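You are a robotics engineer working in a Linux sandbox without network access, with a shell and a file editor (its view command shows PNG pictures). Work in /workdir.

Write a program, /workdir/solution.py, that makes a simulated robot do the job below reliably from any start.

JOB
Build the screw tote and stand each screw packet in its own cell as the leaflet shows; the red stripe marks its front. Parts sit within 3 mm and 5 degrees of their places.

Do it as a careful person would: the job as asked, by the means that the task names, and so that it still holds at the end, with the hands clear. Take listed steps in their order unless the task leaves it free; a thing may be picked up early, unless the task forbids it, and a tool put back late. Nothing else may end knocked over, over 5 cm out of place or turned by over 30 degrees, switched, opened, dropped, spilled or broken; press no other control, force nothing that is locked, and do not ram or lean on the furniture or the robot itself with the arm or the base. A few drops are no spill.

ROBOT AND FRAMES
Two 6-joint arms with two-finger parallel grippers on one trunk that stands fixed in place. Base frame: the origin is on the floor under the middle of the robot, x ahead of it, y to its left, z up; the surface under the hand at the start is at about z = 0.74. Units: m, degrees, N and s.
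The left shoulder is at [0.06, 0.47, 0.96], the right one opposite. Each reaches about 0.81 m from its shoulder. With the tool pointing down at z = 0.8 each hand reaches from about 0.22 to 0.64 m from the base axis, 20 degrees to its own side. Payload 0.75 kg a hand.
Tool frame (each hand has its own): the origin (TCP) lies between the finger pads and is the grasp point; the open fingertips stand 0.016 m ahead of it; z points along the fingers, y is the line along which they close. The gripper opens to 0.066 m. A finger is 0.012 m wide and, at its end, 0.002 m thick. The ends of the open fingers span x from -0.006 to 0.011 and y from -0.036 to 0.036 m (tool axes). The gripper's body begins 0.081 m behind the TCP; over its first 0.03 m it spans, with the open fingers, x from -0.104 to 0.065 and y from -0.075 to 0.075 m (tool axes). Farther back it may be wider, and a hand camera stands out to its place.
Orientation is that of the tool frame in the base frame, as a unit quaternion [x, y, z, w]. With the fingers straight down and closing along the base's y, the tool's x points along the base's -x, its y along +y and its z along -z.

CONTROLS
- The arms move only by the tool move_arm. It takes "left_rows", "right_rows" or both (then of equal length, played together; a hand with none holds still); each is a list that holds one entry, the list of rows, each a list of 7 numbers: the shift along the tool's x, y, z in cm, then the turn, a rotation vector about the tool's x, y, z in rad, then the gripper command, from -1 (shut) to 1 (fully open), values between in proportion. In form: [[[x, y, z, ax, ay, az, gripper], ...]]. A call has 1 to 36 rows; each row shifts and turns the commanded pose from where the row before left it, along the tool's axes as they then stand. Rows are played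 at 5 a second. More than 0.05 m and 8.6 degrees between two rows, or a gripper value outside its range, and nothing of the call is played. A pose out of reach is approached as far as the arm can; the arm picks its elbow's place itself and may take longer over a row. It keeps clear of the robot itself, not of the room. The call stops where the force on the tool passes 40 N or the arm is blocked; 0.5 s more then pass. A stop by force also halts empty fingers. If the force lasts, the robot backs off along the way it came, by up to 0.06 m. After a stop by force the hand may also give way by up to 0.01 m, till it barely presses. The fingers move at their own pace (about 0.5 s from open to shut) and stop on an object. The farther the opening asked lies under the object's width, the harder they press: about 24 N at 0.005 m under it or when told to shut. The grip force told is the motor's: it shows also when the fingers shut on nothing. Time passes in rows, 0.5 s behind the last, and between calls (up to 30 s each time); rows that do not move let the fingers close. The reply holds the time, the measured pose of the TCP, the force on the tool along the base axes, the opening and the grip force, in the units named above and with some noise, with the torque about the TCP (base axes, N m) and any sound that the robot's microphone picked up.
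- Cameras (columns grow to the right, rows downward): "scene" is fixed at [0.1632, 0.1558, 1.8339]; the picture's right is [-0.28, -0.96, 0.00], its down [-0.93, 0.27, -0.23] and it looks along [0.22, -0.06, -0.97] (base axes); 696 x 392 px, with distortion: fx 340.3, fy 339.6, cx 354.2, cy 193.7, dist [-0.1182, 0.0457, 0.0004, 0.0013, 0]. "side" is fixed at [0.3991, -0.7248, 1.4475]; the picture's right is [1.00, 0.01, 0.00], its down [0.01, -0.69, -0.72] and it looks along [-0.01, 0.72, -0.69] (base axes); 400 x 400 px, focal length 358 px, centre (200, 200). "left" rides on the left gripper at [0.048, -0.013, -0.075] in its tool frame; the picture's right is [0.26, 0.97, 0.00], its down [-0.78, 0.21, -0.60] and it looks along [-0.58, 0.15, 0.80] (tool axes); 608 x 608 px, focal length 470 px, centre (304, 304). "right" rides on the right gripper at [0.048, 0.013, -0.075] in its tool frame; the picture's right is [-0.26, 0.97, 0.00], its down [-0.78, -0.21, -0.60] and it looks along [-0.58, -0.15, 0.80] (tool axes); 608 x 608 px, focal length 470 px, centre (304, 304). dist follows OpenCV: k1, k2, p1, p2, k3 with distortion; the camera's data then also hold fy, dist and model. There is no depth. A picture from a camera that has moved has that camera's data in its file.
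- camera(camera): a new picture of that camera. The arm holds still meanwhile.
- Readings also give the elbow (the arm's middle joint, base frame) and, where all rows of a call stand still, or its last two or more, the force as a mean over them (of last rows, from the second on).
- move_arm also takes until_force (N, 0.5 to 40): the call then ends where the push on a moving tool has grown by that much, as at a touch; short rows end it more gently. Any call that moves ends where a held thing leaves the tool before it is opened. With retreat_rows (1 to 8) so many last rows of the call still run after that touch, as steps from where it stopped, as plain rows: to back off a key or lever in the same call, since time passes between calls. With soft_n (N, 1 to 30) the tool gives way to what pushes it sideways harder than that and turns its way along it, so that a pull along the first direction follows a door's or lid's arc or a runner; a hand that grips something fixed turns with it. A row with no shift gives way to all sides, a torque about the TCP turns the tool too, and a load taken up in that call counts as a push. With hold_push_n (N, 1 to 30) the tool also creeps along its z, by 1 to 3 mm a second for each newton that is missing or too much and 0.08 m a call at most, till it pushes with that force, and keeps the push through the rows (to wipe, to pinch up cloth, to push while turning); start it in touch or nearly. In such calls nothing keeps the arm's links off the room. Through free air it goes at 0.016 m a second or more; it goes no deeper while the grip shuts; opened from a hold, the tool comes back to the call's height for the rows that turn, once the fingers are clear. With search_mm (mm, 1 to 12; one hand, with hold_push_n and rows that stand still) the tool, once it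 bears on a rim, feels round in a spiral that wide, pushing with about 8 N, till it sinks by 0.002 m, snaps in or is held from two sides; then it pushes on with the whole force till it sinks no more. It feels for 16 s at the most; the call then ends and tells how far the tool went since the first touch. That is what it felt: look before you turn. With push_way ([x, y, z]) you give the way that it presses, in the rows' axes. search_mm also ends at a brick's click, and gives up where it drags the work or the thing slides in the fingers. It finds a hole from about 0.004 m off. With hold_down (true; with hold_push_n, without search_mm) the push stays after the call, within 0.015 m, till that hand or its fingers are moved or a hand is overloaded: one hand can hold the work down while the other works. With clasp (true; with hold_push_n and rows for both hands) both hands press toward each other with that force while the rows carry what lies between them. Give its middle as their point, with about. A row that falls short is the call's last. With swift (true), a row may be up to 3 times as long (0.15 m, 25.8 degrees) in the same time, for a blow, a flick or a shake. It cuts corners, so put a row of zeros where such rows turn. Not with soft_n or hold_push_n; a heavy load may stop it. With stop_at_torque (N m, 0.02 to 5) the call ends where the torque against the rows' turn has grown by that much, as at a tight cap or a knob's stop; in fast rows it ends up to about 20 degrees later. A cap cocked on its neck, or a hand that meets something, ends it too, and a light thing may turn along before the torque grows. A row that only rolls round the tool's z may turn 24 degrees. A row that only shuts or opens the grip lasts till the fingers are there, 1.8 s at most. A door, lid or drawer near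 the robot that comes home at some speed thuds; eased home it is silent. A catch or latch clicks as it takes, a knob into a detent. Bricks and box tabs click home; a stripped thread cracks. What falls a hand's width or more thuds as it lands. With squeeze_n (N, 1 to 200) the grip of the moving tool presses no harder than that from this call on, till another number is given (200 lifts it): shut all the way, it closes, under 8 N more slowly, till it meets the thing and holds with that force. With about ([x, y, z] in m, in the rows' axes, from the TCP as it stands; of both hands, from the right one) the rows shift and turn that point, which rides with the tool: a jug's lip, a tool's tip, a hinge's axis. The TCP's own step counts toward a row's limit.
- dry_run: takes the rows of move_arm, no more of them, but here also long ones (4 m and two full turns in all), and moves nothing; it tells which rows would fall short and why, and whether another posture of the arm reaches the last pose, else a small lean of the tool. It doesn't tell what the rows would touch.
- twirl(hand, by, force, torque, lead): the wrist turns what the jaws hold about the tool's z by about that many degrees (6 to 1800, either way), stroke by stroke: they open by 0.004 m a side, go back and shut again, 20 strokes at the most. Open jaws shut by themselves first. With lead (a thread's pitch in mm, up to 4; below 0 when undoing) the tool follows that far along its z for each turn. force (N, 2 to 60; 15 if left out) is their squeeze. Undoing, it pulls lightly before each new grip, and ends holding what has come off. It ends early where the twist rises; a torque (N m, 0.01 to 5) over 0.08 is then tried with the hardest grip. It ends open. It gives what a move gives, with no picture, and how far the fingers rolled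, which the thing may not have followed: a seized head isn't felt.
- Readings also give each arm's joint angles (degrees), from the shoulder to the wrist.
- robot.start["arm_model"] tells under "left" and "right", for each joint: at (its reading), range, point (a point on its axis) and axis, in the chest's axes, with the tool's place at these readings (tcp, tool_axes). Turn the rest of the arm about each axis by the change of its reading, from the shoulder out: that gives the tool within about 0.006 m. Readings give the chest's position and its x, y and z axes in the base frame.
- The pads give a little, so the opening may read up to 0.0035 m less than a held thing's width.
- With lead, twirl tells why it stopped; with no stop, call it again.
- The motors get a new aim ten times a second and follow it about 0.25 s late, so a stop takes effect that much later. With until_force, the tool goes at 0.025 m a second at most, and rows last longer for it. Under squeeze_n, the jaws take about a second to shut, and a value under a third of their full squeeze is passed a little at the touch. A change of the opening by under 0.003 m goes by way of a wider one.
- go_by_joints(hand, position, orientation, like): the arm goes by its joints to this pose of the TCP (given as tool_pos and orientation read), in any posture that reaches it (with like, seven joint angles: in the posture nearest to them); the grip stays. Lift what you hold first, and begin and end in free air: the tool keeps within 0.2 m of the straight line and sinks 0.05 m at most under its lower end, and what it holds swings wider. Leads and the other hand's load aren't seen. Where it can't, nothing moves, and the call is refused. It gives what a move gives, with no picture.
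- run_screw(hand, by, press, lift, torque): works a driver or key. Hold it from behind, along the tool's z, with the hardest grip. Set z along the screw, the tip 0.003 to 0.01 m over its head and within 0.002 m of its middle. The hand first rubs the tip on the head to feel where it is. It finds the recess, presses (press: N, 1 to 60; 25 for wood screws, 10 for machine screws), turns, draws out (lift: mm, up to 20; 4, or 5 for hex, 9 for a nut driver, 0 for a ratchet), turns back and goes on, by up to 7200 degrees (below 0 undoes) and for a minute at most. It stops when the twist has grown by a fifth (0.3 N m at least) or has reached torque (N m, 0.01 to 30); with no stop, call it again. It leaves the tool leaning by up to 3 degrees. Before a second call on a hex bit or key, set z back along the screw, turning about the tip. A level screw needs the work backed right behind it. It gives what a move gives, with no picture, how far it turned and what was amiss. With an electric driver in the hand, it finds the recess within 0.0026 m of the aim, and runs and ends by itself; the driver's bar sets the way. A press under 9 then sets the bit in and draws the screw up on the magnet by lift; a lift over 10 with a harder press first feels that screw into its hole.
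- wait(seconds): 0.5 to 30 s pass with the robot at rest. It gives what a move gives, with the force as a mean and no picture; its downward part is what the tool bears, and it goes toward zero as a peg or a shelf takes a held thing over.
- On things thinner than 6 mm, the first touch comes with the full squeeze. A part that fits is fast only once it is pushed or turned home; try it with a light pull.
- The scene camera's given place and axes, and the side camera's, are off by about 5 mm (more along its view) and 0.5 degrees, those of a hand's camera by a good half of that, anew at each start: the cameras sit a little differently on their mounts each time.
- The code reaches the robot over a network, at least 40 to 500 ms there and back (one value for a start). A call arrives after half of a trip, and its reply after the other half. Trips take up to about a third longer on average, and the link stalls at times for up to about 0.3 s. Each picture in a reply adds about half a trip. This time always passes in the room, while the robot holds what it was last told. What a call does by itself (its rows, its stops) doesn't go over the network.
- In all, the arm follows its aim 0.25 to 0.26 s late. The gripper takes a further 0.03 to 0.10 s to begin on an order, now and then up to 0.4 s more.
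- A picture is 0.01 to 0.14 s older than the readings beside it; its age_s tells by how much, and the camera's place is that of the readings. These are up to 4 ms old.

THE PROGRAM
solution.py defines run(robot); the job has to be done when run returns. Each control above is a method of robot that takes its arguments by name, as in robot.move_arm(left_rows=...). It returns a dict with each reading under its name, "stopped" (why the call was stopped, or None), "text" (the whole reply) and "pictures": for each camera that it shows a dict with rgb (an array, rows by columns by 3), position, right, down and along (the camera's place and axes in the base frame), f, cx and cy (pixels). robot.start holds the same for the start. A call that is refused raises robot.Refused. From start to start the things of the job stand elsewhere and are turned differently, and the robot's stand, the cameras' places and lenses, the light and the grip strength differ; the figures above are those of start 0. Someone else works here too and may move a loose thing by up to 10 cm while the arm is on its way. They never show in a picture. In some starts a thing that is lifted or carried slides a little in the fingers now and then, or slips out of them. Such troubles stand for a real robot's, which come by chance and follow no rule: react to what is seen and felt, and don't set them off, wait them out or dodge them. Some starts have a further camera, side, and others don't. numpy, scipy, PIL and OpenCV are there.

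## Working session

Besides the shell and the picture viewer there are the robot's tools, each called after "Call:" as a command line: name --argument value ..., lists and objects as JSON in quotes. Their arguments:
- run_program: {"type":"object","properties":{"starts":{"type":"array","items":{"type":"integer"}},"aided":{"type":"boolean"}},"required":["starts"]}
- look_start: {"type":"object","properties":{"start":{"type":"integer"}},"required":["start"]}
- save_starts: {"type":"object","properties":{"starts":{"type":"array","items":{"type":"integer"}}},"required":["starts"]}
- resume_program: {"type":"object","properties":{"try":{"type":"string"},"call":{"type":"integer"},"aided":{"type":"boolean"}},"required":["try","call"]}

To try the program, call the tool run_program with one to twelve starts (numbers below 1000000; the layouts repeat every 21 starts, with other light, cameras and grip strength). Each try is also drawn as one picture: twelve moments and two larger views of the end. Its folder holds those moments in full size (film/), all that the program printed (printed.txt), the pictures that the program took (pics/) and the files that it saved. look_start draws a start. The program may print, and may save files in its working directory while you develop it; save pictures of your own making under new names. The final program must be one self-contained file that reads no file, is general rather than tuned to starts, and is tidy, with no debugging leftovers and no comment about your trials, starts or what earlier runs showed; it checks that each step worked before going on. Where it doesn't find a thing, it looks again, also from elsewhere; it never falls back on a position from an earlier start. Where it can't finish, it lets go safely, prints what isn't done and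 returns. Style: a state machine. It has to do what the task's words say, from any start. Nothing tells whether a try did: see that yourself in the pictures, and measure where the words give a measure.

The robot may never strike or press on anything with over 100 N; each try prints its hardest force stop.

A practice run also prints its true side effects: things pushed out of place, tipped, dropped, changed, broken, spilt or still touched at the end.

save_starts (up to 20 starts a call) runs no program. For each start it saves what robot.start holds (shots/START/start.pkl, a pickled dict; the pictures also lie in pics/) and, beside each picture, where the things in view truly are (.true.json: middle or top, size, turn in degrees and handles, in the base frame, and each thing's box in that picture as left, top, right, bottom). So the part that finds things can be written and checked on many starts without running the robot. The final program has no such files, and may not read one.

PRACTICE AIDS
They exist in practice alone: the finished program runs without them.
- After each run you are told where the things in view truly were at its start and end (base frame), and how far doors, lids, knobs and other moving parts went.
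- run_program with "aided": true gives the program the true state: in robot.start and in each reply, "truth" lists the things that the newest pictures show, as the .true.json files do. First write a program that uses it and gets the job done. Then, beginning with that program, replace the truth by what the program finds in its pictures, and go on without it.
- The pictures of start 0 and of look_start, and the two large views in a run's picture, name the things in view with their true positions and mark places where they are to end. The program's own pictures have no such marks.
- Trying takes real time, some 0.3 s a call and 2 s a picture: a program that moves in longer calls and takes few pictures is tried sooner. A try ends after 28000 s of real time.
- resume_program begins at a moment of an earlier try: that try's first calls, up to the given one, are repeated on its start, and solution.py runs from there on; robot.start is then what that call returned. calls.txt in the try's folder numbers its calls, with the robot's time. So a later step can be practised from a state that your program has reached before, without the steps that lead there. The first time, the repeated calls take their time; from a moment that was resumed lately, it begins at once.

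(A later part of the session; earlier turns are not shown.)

```bash
cd /workdir && cat src/i_job.py
```

```text
# ---------------------------------------------------------------------------------------------
# The job
# ---------------------------------------------------------------------------------------------

MOST_SETBACKS, MOST_ROUNDS = 10, 30     # without headway


class Seat:
    """A place on the tote's floor, the step that fills it and the height from which it guides its part."""

    def __init__(self, step, shape, place, degrees, entry):
        self.step, self.shape, self.entry = step, shape, entry * MM
        self.local = shift(np.array(place) * MM) @ about(2, degrees * DEG)
        self.thing = None


def frame_seats():
    seats = [Seat(2, POST, (x * POST_X, y * POST_Y, 0), 90 * i, TENON)
             for i, (x, y) in enumerate(((-1, -1), (1, -1), (1, 1), (-1, 1)))]
    for side in (-1, 1):
        seats += [Seat(3, DIVIDER, (side * SLOT_X, 0, -SLOT_DEPTH), 90, SLOT_DEPTH),
                  Seat(4, SHORT_WALL, (side * POST_X, 0, 0), 90, POST_TOP),
                  Seat(4, LONG_WALL, (0, side * POST_Y, 0), 0, POST_TOP),
                  Seat(6, RAIL, (side * POST_X, 0, POST_TOP), 90, PEG_TOP - POST_TOP)]
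    return seats + [Seat(5, HANDLE, (0, 0, 0), 0, 44)]


def read_plan(view):
    """The cell (column, row) of each colour in the leaflet's view from above, or None.
    Row -1 is next to the red stripe."""
    def patches(colour):
        mask = cv2.morphologyEx(view.tint(colour).astype(np.uint8), cv2.MORPH_OPEN, np.ones((4, 4), np.uint8))
        _, _, stats, middles = cv2.connectedComponentsWithStats(mask)
        return sorted((p for p in zip(stats[1:, 4], middles[1:]) if 60 < p[0] < 6000), key=lambda p: -p[0])[:6]

    cells, known, options = grid((-1, 0, 1), (-1, 1), [1]), ('red', 'green', 'blue', 'purple'), []
    for four in itertools.product(*map(patches, known)):
        areas, middles = np.array([p[0] for p in four]), np.array([p[1] for p in four])
        if areas.max() > 2 * areas.min() or np.ptp(middles, axis=0).max() > 5 * math.sqrt(areas.mean()):
            continue
        for order in map(list, itertools.permutations(range(6), 4)):
            lattice = np.linalg.lstsq(cells[order], middles, None)[0]
            error = np.abs(cells[order] @ lattice - middles).max() / math.sqrt(areas.mean())
            stripe = view.tint('red')[view.index(grid((-.5, 0, .5), np.linspace(-3, -2.3, 8), [1]) @ lattice)]
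            if error < .12 and .6 < -np.linalg.det(lattice[:2]) / areas.mean() < 1.5 and stripe.reshape(3, 8).any(1).all():
                rest = sorted(set(range(6)) - set(order), key=lambda i: view.hue[view.index(cells[i] @ lattice)])
                orange, yellow = (view.hue[view.index(cells[i] @ lattice)] for i in rest)
                if view.shows(cells @ lattice).all() and 10 < orange < 35 < yellow < 70:
                    options.append((error, dict(zip(known + ('orange', 'yellow'), cells[order + rest, :2].tolist()))))
    return min(options, key=lambda option: option[0])[1] if options else None


class Job:
    """The state machine. Each state is a method that returns the next one."""

    def __init__(self, robot):
        self.room = Room(robot)
        self.hands = Hands(self.room)
        self.planner = self.hands.planner
        self.seats = frame_seats()
        self.holder_home = self.sites = None
        self.thing = self.move = self.goals = None
        self.calibrated = self.plan_read = self.stock_taken = self.floor_near = self.abandoned = False
        self.setbacks = self.rounds = 0     # since the last headway
        self.state = self.survey

    def run(self):
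        while self.state:
            try:
                self.state = self.state()
            except (Trouble, self.room.robot.Refused) as trouble:
                print(f'Setback: {trouble}.')
                self.state = self.after_setback()

    def after_setback(self):
        self.setbacks += 1
        self.planner.whim = .5 * (self.setbacks - 1)
        if self.setbacks > MOST_SETBACKS:
            if self.abandoned or not self.due:
                return self.finish
            self.abandoned = True
            self.headway()
        return self.recover

    def headway(self):
        self.setbacks = self.rounds = self.planner.whim = 0

    @property
    def due(self):
        """The open seats of the leaflet's first unfinished step."""
        open_seats = [seat for seat in self.seats if not seat.thing]
        return [seat for seat in open_seats if seat.step == min(seat.step for seat in open_seats)]

    def decide(self):
        room = self.room
        self.rounds += 1
        if self.rounds > MOST_ROUNDS:
            raise Trouble('the work makes no headway')
        if self.abandoned or not self.due:
            return self.tidy
        if not self.calibrated:
            return self.calibrate if room.floor.found else self.survey
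        if not self.plan_read:
            return self.read_leaflet
        if not self.stock_taken:
            return self.take_stock
        if not room.floor.found:
            return self.search
        return self.choose if self.floor_near else self.make_room

    def survey(self):
        room = self.room
        for arm in room.arms:
            self.hands.park(arm, wide=True)
        view = room.overview()
        if not room.leaflet:
            room.map_table(view)
        for thing in room.things:
            if not thing.found and not thing.parent and room.discover(view, thing) and thing in (room.floor, room.rack):
                room.follow(view, room.family(thing))
        if not (room.floor.found or self.calibrated):
            raise Trouble('the floor of the tote is not in view')
        return self.decide

    def calibrate(self):
        for arm in self.room.arms:
            self.hands.park(arm.other)
            self.hands.calibrate(arm)
        self.calibrated = True
        return self.decide

    def read_leaflet(self):
        shape, pose = self.room.leaflet
        points = carry(pose, grid(shape.boxes[0, 1, 0] * np.array([.25, .45, .65]), [-.004], (.04, .08)))
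        seen = []

        def dislike(sight, _):
            return 4 * (1 - sight @ rotate(pose, unit(Y - .6 * Z))) + sum(2 * np.exp(8 * (sight @ old - 1)) for old in seen)

        for _ in range(5):
            view = self.hands.look_at(self.room.arms, points, .27, dislike)
            seen.append(unit(points.mean(0) - view.frame.pose[:3, 3]))
            self.room.track(view)
            plan = read_plan(view)
            if plan:
                self.seats += [Seat(7, PACKETS[colour], (column * CELL_X, row * CELL_Y, 0), 0, 62)
                               for colour, (column, row) in plan.items()]
                self.plan_read = True
                return self.decide
        raise Trouble('the plan on the leaflet cannot be read')

    def take_stock(self):
        """Makes sure of every thing from close by, before the hands go down among them."""
        room = self.room
        unseen = [thing for thing in room.present if not thing.checked]
        if unseen:
            self.hands.inspect(max(unseen, key=lambda thing: thing.middle[1]))
            return self.decide
        self.stock_taken = True
        self.headway()
        return self.decide if room.present == room.things else self.search

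    def search(self):
        """Looks for what is missing: from overhead, then with the hands' cameras all over the table."""
        room = self.room
        missing = [thing for thing in room.things if not thing.found and not thing.parent]
        spots = [thing.middle * [1, 1, 0] + TABLE_Z * Z for thing in missing if thing.astray]
        spots += list(grid(room.table[0, 0] + np.array([.12, .33]), room.table[:, 1].mean() + np.linspace(-.5, .5, 5), [TABLE_Z]))
        self.survey()
        for spot in spots:
            for thing in missing:
                if thing.found:
                    with contextlib.suppress(Missing):
                        self.hands.inspect(thing)
            if all(thing.found for thing in missing):
                return self.decide
            view = self.hands.look_at(room.arms, spot + grid((-.08, 0, .08), (-.08, 0, .08), [.02]), .3,
                                      lambda sight, _: 4 * (1 + sight[:, 2]))
            room.track(view)
            for thing in missing:
                if not thing.found:
                    room.discover(view, thing)
        raise Trouble('not found: ' + ', '.join(thing.name for thing in missing if not thing.checked))

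    def awkwardness(self, site):
        """How hard it is for the arms to fill the seats of a floor at this site."""
        total = 0
        for seat in self.seats:
            shape, board = seat.shape, seat.shape in BOARDS
            twins = [site @ twin.local for twin in self.seats if twin.shape is shape and twin is not seat and board]
            sources = twins + [thing.pose for thing in self.room.things if thing.shape is shape]
            costs = self.planner.ease(shape, np.array(sources))
            costs[:len(twins)] += 3
            costs += self.planner.ease(shape, site @ seat.local @ shape.symmetries).min(0)
            total += min(costs.min(), 20 if board else 4)
        return total

    def floor_way(self):
        """The stops on the floor's way to a site between the arms, and the poses that it sweeps."""
        room, start = self.room, self.room.floor.pose
        rack = Solids.of(room.family(room.rack))
        if self.sites is None:
            places = grid([max(.32, room.table[0, 0] + .082)], np.arange(-.12, .061, .01), [start[2, 3]])
            self.sites = sorted(shift(places) @ about(2, math.copysign(math.pi / 2, heading(start))),
                                key=lambda site: self.awkwardness(site) + 40 * abs(site[1, 3]))
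        for site in self.sites:
            for stops in ([site], [shift((start - site)[0, 3] * .8 * X) @ site, site]):
                swept = np.concatenate([a @ motion(np.linspace(0, 1, 9)[1:, None] * offset(a, b))
                                        for a, b in itertools.pairwise([start, *stops])])
                gaps = [rack.distance(carry(pose, FLOOR.edges[:, 0])).min() for pose in (start, *swept)]
                if gaps[-1] > .03 and min(gaps) > min(gaps[0] - .003, .02):
                    return stops, swept
        raise Trouble('there is no site for the tote between the arms')

    def make_room(self):
        """Sets aside what stands between the floor and the site, where both hands reach every seat."""
        room = self.room
        if self.holder_home is None and room.holder.found:
            self.holder_home = room.holder.pose
        self.hands.inspect(room.floor)
        room.review()
        stops, swept = self.floor_way()
        reserved = [(FLOOR, pose) for pose in swept]
        way, site = Solids(reserved[2:]), Solids(reserved[-1:])
        for thing in room.small[::-1] + [room.holder]:
            points = carry(thing.pose, thing.shape.edges[:, 0]) * [1, 1, 0] + TABLE_Z * Z
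            in_holder = thing.shape is POST and Solids.of([room.holder]).distance(points).min() <= 0
            if thing.found and (in_holder or way.distance(points).min() < .015 or site.distance(points).min() < .03):
                self.hands.inspect(thing)
                goals, costs = self.planner.places(thing, [level(thing.pose)], reserved, lambda spots: (
                    norm(spots - thing.middle, axis=1) + 10 * (.12 - site.distance(spots, .12)) +
                    10 * np.maximum(np.min([norm(spots - arm.shoulder, axis=1) for arm in room.arms], 0) - .58, 0)), 30)
                self.thing, self.move, self.goals = thing, self.planner.carry(thing, goals, costs, reserved=reserved), None
                return self.pick
        self.hands.drag_floor(stops)
        self.floor_near = True
        self.headway()
        return self.decide

    def choose(self):
        """Picks the next part in the leaflet's order and plans its move."""
        room = self.room
        due = self.due
        room.review()
        loose = [thing for thing in room.present if not thing.seat and any(seat.shape is thing.shape for seat in due)]
        if len(loose) < len(due) and not (loose and self.setbacks > 2):
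            return self.search
        thing = self.thing if self.thing in loose else min(loose, key=lambda t: norm(t.middle - room.floor.middle))
        self.hands.inspect(room.floor)
        self.hands.inspect(thing)
        self.goals = [seat for seat in due if seat.shape is thing.shape]
        goals = np.concatenate([room.floor.pose @ seat.local @ thing.shape.symmetries for seat in self.goals])
        options = [(thing, False)]
        if thing.shape in BOARDS:       # rather than stand a board on its edge, pass one on from the seat beside
            options[:0] = [(board, True) for board in [thing] + [b for b in room.boards if b.seat and b.shape is thing.shape]]
        for self.thing, direct in options:
            with contextlib.suppress(Trouble):
                self.move = self.planner.carry(self.thing, goals, rise=self.goals[0].entry + .015, direct=direct)
                return self.pick
        raise Trouble(f'no way is found to seat the {thing.name}')

    def pick(self):
        self.hands.pick(self.thing, self.move)
        if self.thing.seat:
            self.thing.seat.thing = self.thing.seat = None
        self.hands.lift(self.move.arm)
        return self.insert if self.goals and self.move.final else self.set_down

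    def set_down(self):
        self.hands.put(self.move)
        return self.decide

    def insert(self):
        target = carry(inverse(self.room.floor.pose) @ self.move.target, self.thing.shape.middle)
        seat = min(self.goals, key=lambda seat: norm(seat.local[:2, 3] - target[:2]))
        insertion = Insertion(self.hands, self.move, seat)
        insertion.run()
        self.thing.reset(self.room.floor, seat.local, spread((.5, .5, .3), 1))
        for view in self.room.look(*insertion.watchers):
            self.room.follow(view, self.room.family(self.room.floor), NUDGED)
        seat.thing, self.thing.seat = self.thing, seat
        self.headway()
        return self.decide

    def recover(self):
        """Empties the hands after a setback and takes them clear."""
        room = self.room
        for arm in room.arms:
            thing = arm.held
            if thing and abs(arm.width - self.move.width) > 4 * MM:
                room.lose(thing)
                arm.held = None
            elif thing is room.floor:
                self.hands.let_go(arm, opening(FLOOR, self.move.width))
                room.rest(thing)
                thing.checked = False
            elif thing:
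                self.hands.lift(arm)
                self.move = self.planner.aside(self.move)
                return self.set_down
            if self.planner.gap(arm, arm.joints, arm.width, room.solids()) < .012:
                arm.set_grip(max(arm.grip, min(arm.width + .008, OPEN)))
                self.hands.back_off(arm)
        return self.decide

    def tidy(self):
        """Puts the posts' holder back where it stood, and first pushes the tote off that place."""
        room, holder, home = self.room, self.room.holder, self.holder_home
        if home is None:
            return self.finish
        if not (holder.found and room.floor.found):
            return self.search
        self.hands.inspect(holder)
        if np.all(np.abs(offset(home, holder.pose)) < spread(28, 15)):
            return self.finish
        self.hands.inspect(room.floor)
        shifts = grid((-.018, 0, .018), (-.018, 0, .018), [0])
        goals, tote = shift(shifts) @ home, room.family(room.floor)
        outlines = carry(goals, HOLDER.edges[:, 0])

        def gaps(solids, way=0):
            return solids.distance((outlines - way).reshape(-1, 3)).reshape(len(goals), -1).min(1)

        free = (gaps(room.solids([holder, *tote])) > .004) & (room.inside_table(outlines).min(1) > 0)
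        if (free & (gaps(Solids.of(tote)) > .018)).any():
            free &= gaps(Solids.of(tote)) > .018
            self.thing, self.goals = holder, None
            self.move = self.planner.carry(holder, goals[free], 50 * norm(shifts[free], axis=1))
            return self.pick
        others, rim = room.solids(tote), carry(room.floor.pose, FLOOR.edges[:, 0])
        pushes = sorted(grid(np.arange(.02, .3, .01), np.arange(-30, 31, 10) * DEG), key=lambda p: p[0] + .2 * abs(p[1]))
        for (behind, ahead), (length, angle) in itertools.product(((.04, .03), (.025, .015), (.02, .003)), pushes):
            way = length * rotate(about(2, angle), X)
            if ((free & (gaps(Solids.of(tote[:1]), way) > behind)).any() and
                    min(others.distance(rim + share * way).min() for share in (.25, .5, .75, 1)) > ahead):
                self.hands.push_tote(way)
                return self.decide
        raise Trouble('there is no room to put the holder back')

    def finish(self):
        """Lets go, takes the hands clear and tells what is not done."""
        for arm in self.room.arms:
            with contextlib.suppress(Trouble, self.room.robot.Refused):
                if arm.held:
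                    self.hands.lower_and_let_go(arm)
                self.hands.park(arm)
        undone = [seat.shape.name for seat in self.seats if not seat.thing] + ['packets'] * (not self.plan_read)
        if self.holder_home is not None and norm(offset(self.holder_home, self.room.holder.pose)[:3]) > .045:
            undone.append('holder of the posts')
        print('Not done, not in place: ' + ', '.join(undone) if undone else 'The tote is built and filled.')
        return None


def run(robot):
    Job(robot).run()
```

```bash
cd /workdir && cat src/h_skills.py
```

```text
# ---------------------------------------------------------------------------------------------
# Skills
# ---------------------------------------------------------------------------------------------

NUDGED = [(spread((2, 2, .1), (.1, .1, 1)),), (spread((10, 10, .1), (.1, .1, 6)),)]
# How far a part's leading edge lies from its middle (mm; below zero for a hole), and its tilt (degrees).
LEADS = {'post': (7, 7, 6), 'rail': (0, -4.6, 8), 'handle': (103, 0, 2.5), 'packet': (0, 0, 0)}
# The way in: height over the rim and shift away from it (mm), and share of the tilt.
WAY_IN = ((3, 2.2, 1), (-3, 2.2, 1), (-6, -4, 1), (-8, 0, 0))
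HANDLE_WAY_IN = ((3, 3, 1), (-4, 3, 1), (-6, -2.5, 1), (-9, -2, 0))


class Hands:
    def __init__(self, room):
        self.room, self.planner = room, Planner(room)

    def reach(self, arm, joints):
        """Takes the arm to these joint angles if there is a free path."""
        path = self.planner.route(arm, joints) if self.planner.apart(arm, joints) > .045 else None
        if path is None and not arm.other.held and self.park(arm.other):
            path = self.planner.route(arm, joints)
        if path is not None:
            arm.follow(path, free=False)
        return path is not None

    def travel(self, arm, pose):
        if not self.reach(arm, arm.solve(pose)):
            raise Trouble(f'the {arm.side} arm finds no free path')

    def park(self, arm, wide=False):
        """Takes the arm out of the way; says whether it had to move."""
        place, way = ([.2, .67, 1.05], 55) if wide else ([.27, .55, 1.0], 0)
        joints = arm.solve(shift(np.multiply(place, [1, arm.outward, 1])) @ about(2, way * DEG * arm.outward) @ DOWN)
        if arm.joints[0] * arm.outward > joints[0] * arm.outward - 3 * DEG and arm.tool.pose[2, 3] > .98:
            return False
        path = self.planner.route(arm, joints)
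        if path is not None:
            arm.follow(path, free=False)
        return path is not None

    def aim(self, arms, points, distance, dislike, solids=None):
        """Points the camera of the better placed of the arms at the points."""
        barred = []

        def rate(sight, poses):
            near = sum(np.exp(-norm(poses[:, :3, 3] - place, axis=1) / .08) for place in barred)
            return dislike(sight, poses) + 8 * near

        for _ in range(4):
            options = [(*self.planner.viewpoint(arm, points, distance, rate, solids), arm) for arm in arms]
            joints, _, arm = min(options, key=lambda option: option[1])
            if joints is None:
                break
            if self.reach(arm, joints):
                arm.set_grip(OPEN)
                return arm
            barred.append(arm.tool_at(joints)[:3, 3])
        raise Trouble('no hand finds a place to look from')

    def look_at(self, *aim):
        return self.room.look(self.aim(*aim))[0]

    def calibrate(self, arm):
        """Looks at the tote's floor in differing postures, which shows the arm's errors."""
        floor, seen, good = self.room.floor, [], 0

        def dislike(sight, poses):
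            return sum(2.5 * np.exp(2 * (sight @ old_sight - 1)) + 2.5 * np.exp(poses[:, :3, 0] @ old_x - 1)
                       for old_sight, old_x in seen) + 4 * np.maximum(sight[:, 2] + (.6 if seen else .9), 0)

        while good < 4:
            view = self.look_at([arm], carry(floor.pose, FLOOR.edges[::8, 0]), .27, dislike)
            seen.append((unit(floor.middle - view.frame.pose[:3, 3]), arm.tool.pose[:3, 0]))
            if self.room.follow(view, [floor]).quality > GOOD_FIT:
                self.room.track(view, [floor])
                good += 1
            elif len(seen) - good > 2:
                self.room.lose(floor)
                raise Missing(f'the {arm.side} camera does not find the floor of the tote')

    def inspect(self, thing):
        """Looks at a thing from close by until it is known how it stands."""
        room, seen = self.room, []

        def dislike(sight, _):
            across = np.abs(sight @ thing.pose[:3, :2]).min(1) * (thing.checked or thing.shape is not POST)
            return sum(2 * np.exp(3 * (sight @ old - 1)) for old in seen) + 12 * (sight[:, 2] + .75) ** 2 - 2 * across

        for _ in range(4):
            if thing.checked and thing.facing_known:
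                return
            view = self.look_at(room.arms, carry(thing.pose, thing.shape.paint), .13 + thing.shape.size, dislike,
                                room.solids([thing]))
            seen.append(unit(thing.middle - view.frame.pose[:3, 3]))
            room.track(view, [thing])
            room.confirm(view, thing)
        if not thing.checked:
            room.lose(thing)
            raise Missing(f'the {thing.name} is not where it was seen')

    def pick(self, thing, move):
        room, arm = self.room, move.arm
        planned = thing.pose
        ready = planned @ move.grasp @ shift(-STAND_OFF * Z)
        self.travel(arm, ready)
        arm.set_grip(next((width for width in (OPEN, .05, .035) if width > move.width and
                           self.planner.gap(arm, arm.joints, width, room.solids()) > .004), opening(thing.shape, move.width)))
        view, = room.look(arm)
        room.track(view, [thing])
        if not room.confirm(view, thing) or np.any(np.abs(offset(planned, thing.pose)) > spread(6, 8)):
            raise Trouble(f'the {thing.name} has moved')
        goal = thing.pose @ move.grasp
        arm.set_grip(opening(thing.shape, move.width))
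        arm.glide(goal @ shift(-.025 * Z))
        arm.glide(goal, step=.007)
        arm.settle(goal)
        if norm(offset(arm.tool.pose, goal)[:3]) > 4 * MM:
            raise Trouble(f'the fingers do not get around the {thing.name}')
        arm.set_grip(0)
        if not -4 * MM < arm.width - move.width < 2 * MM:
            raise Trouble(f'the fingers have not got the {thing.name}')
        arm.held, pinch = thing, arm.tool.pose @ shift(PINCH)
        thing.attach(arm.tool)
        thing.loosen(spread((.4, 1.5, .4), (2, .7, 2)), pinch)
        thing.pin(arm.tool, arm.tool.pose @ inverse(move.grasp), spread((50, .4, 50), (1.2, 50, 1)), pinch)

    def lift(self, arm):
        """Raises the held thing until it is clear of what it stood in."""
        poses = raised(arm.tool.pose, np.arange(.025, .1, .01))
        clear = self.planner.clearance(arm, arm.solve(poses), self.room.solids([arm.held])) > .005
        arm.glide(poses[clear.argmax()], step=.006)

    def watch_load(self, arm, view):
        """Finds how the held thing lies in the fingers, where it may have slid."""
        pinch = arm.tool.pose @ shift(PINCH)
        arm.held.loosen(spread((.3, .1, .3), (.4, .4, .2)), pinch)
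        slacks = [(spread((2, .2, 2), (1, 4, .5)), pinch), (spread((5, .4, 5), (3, 12, 2)), pinch)]
        return self.room.follow(view, [arm.held], slacks)

    def let_go(self, arm, width, parent=None):
        thing, arm.held = arm.held, None
        thing.attach(parent)
        arm.set_grip(width)
        self.back_off(arm)

    @staticmethod
    def back_off(arm):
        start = arm.tool.pose
        near = start @ shift(-.015 * Z)
        arm.follow([*arm.line(near, .005, start), *arm.line(start @ shift(-STAND_OFF * Z), .015, near)])

    def put(self, move):
        """Sets the held thing down on the table."""
        arm, thing = move.arm, move.arm.held
        self.travel(arm, raised(move.target, .025) @ inverse(thing.local))
        view, = self.room.look(arm)
        self.room.track(view)
        self.watch_load(arm, view)
        goal = move.target @ inverse(thing.local)
        arm.glide(raised(goal, .005), step=.007)
        arm.glide(raised(goal, -.001), step=.002, free=False)
        self.let_go(arm, opening(thing.shape, move.width))
        self.room.rest(thing)

    def lower_and_let_go(self, arm):
        """Sets the held thing on whatever lies under it."""
        poses = raised(arm.tool.pose, -np.arange(0, .3, .003))
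        touching = self.planner.clearance(arm, arm.solve(poses), self.room.solids([arm.held])) < .002
        arm.glide(poses[touching.argmax()], step=.006)
        self.let_go(arm, min(arm.width + .008, OPEN))

    def drag_floor(self, stops):
        """Slides the floor along the table, with a fingertip in each of its slots."""
        floor, planner = self.room.floor, self.planner
        poses, solids = np.array([floor.pose, *stops]), self.room.solids([floor])
        costs = sum(planner.crowding(FLOOR, pose, cost, solids, opening, 0)
                    for pose, cost in zip(poses, planner.ease(FLOOR, poses)))
        if not np.isfinite(costs.min()):
            raise Trouble('no hand can draw the floor of the tote near')
        hold = grasps(FLOOR)
        side, index = divmod(costs.argmin(), len(hold.poses))
        arm = self.room.arms[side]
        self.pick(floor, Carry(arm, hold.poses[index], hold.widths[index], stops[-1], True))
        for stop in stops:
            arm.glide(stop @ inverse(floor.local), step=.008, free=False)
        self.let_go(arm, opening(FLOOR, hold.widths[index]))
        self.room.rest(floor)

    def push_tote(self, way):
        """Pushes the tote along the table, with both fingertips against the rim of its floor."""
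        floor, solids = self.room.floor, self.room.solids()
        facing = floor.pose @ (IDENTITY if rotate(floor.pose, Y) @ way > 0 else HALF_TURN)
        across, ahead, _ = rotate(inverse(facing), way)
        contact = facing @ shift([-.085 * across / ahead, -.085, -.01]) @ about(2, math.pi / 2)
        options = []
        for arm, lean, roll in itertools.product(self.room.arms, np.arange(-10, 56, 5) * DEG, (0, math.pi)):
            tool = contact @ about(1, -lean) @ about(2, roll) @ DOWN @ shift(-FINGERTIP)
            poses = shift([-.012 * unit(way) + .03 * Z, -.012 * unit(way), way, way + .03 * unit(way)]) @ tool
            joints = arm.solve(poses)
            if self.planner.gap(arm, joints[:2], OPEN, solids).min() > .003:
                options.append((min(arm.leeway(joints).min(), .2) - .2 * abs(lean - 35 * DEG), arm, poses))
        merit, arm, (above, ready, end, _) = max(options, key=lambda option: option[0], default=(-1, None, [None] * 4))
        if merit < -.1:
            raise Trouble('no hand can push the tote')
        self.park(arm.other)
        self.travel(arm, above)
        arm.set_grip(OPEN)
        arm.glide(ready)
        arm.settle(ready)
        try:
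            arm.glide(end, step=.006, free=False)
            lag = np.clip((end - arm.tool.pose)[:3, 3] @ unit(way), 0, .03)
            arm.follow(arm.line(shift(lag * unit(way)) @ end, .006, end), free=False)
        finally:
            gone = max((arm.tool.pose - ready)[:3, 3] @ unit(way) - .012, 0)
            floor.reset(None, shift(gone * unit(way)) @ floor.pose, spread((10, 4, .1), (.1, .1, 6)))
            floor.checked = False
        start = arm.tool.pose
        arm.glide(shift(-.015 * unit(way) + .005 * Z) @ start, shift(-.04 * unit(way) + .05 * Z) @ start, free=False)


class Insertion:
    """Brings the held thing into its seat. The arms are less exact than the fits are tight, so the
    part is tilted, dipped into the opening with one edge, slid against the rim and righted."""

    def __init__(self, hands, move, seat):
        self.hands, self.room, self.planner, self.floor = hands, hands.room, hands.planner, hands.room.floor
        self.arm, self.thing, self.width, self.seat = move.arm, move.arm.held, move.width, seat
        self.watchers = [self.arm]
        *lead, tilt = LEADS.get(seat.shape.kind, (0, 3, 8))
        self.lead, self.tilt = np.array(lead) * MM, tilt * DEG
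        self.thing.relabel(inverse(seat.shape.nearest(self.place, move.target)) @ self.place)

    @property
    def place(self):
        return self.floor.pose @ self.seat.local

    @property
    def error(self):
        return offset(self.place, self.thing.pose)

    def tool_for(self, height, aside=(0, 0), way=(0, 0)):
        pivot = np.r_[-self.lead * way, self.seat.shape.corners[:, 2].min()]
        tilt = turn(self.tilt * np.cross(Z, np.sign(pivot)))
        return self.place @ shift(np.r_[aside, height] + pivot) @ tilt @ shift(-pivot) @ inverse(self.thing.local)

    def look(self, *arms):
        """Whether the floor and the held thing are both found."""
        floor = load = False
        for view in self.room.look(*arms):
            floor |= self.room.follow(view, self.room.family(self.floor), NUDGED).quality > GOOD_FIT
            load |= self.hands.watch_load(self.arm, view).quality > GOOD_FIT
        return floor and load

    def call_watcher(self):
        arm, shape = self.arm, self.seat.shape
        points = shape.edges[:, 0]
        points = carry(raised(self.place, self.seat.entry + .003), points[points[:, 2] < points[:, 2].min() + .02][::3])
        arm.claims = arm.solve(np.array([self.tool_for(0), self.tool_for(self.seat.entry, way=self.ways()[0])]))
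        try:
            self.hands.aim([arm.other], points, .12 + 1.2 * shape.size, solids=self.room.solids([self.thing]),
                           dislike=lambda sight, _: 8 * (sight[:, 2] + .6) ** 2 + 2 * (sight @ self.place[:3, 0]) ** 2)
        finally:
            arm.claims = []
        self.watchers = [arm.other, arm]

    def ways(self):
        """The directions in which the part can be tilted, the best first."""
        ways = np.unique(grid((-1, 1), (-1, 1)) * (self.lead != 0), axis=0)
        joints = self.arm.solve(np.array([self.tool_for(self.seat.entry - .003, way=way) for way in ways]))
        gaps = self.planner.gap(self.arm, joints, self.width, self.room.solids([self.thing]))
        merit = np.minimum(gaps / .005, 1) + np.minimum(self.arm.leeway(joints) / (15 * DEG), 1)
        return ways[np.argsort(self.arm.tool_at(joints)[:, 2, 2] - merit)]

    def approach(self):
        arm = self.arm
        self.hands.travel(arm, self.tool_for(self.seat.entry + .018))
        self.thing.loosen(spread((1, 0, 1), (0, 1, 0)), arm.tool.pose @ shift(PINCH))
        if not self.look(arm) or self.thing.doubt(self.floor)[:2].max() > (.4 if self.tilt else .9) * MM:
            self.call_watcher()
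            if not self.look(arm.other):
                raise Trouble(f'the {self.thing.name} is not seen over the tote')

    def enter(self, way):
        arm, entry = self.arm, self.seat.entry
        above, *onward = (self.tool_for(entry + height * MM, aside * MM * way, tilt * way)
                          for height, aside, tilt in (HANDLE_WAY_IN if self.seat.shape is HANDLE else WAY_IN))
        arm.glide(raised(above, .003), step=.006)
        arm.settle(above)
        arm.glide(*onward, step=.0018, free=False)
        self.look(*self.watchers)
        error = self.error
        return error[2] + abs(error[4]) * self.seat.shape.corners[:, 0].max() < entry - .003

    def lower(self):
        """Pushes the part down its guides, and pecks where it sticks."""
        stuck = False
        for _ in range(20):
            height, aside = self.error[2], RANDOM.normal(size=2) * .5 * MM * stuck
            goal = max(height - (.007 if stuck else .012), -.003)
            self.arm.glide(*[self.tool_for(height + .002, aside)] * stuck, self.tool_for(goal, aside), step=.003, free=False)
            stuck = bool(self.error[2] > goal + .003)
            if goal < -.002 and self.error[2] < 1.5 * MM:
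                return True
        return False

    def run(self):
        self.approach()
        for attempt in range(6):
            ways = self.ways()
            if self.enter(ways[attempt // 2 % len(ways)]) and self.lower():
                self.look(*self.watchers)
                if np.all(np.abs(self.error) < spread(1.6, (4, 1.5, 2.5)) + self.thing.doubt(self.floor)):
                    self.hands.let_go(self.arm, release(self.seat.shape, self.width), self.floor)
                    return
            self.arm.glide(raised(self.arm.tool.pose, self.seat.entry + .008 - self.error[2]), step=.004, free=False)
            if len(self.watchers) == 1:
                self.call_watcher()
            self.look(*self.watchers)
        raise Trouble(f'the {self.thing.name} does not go in')
```

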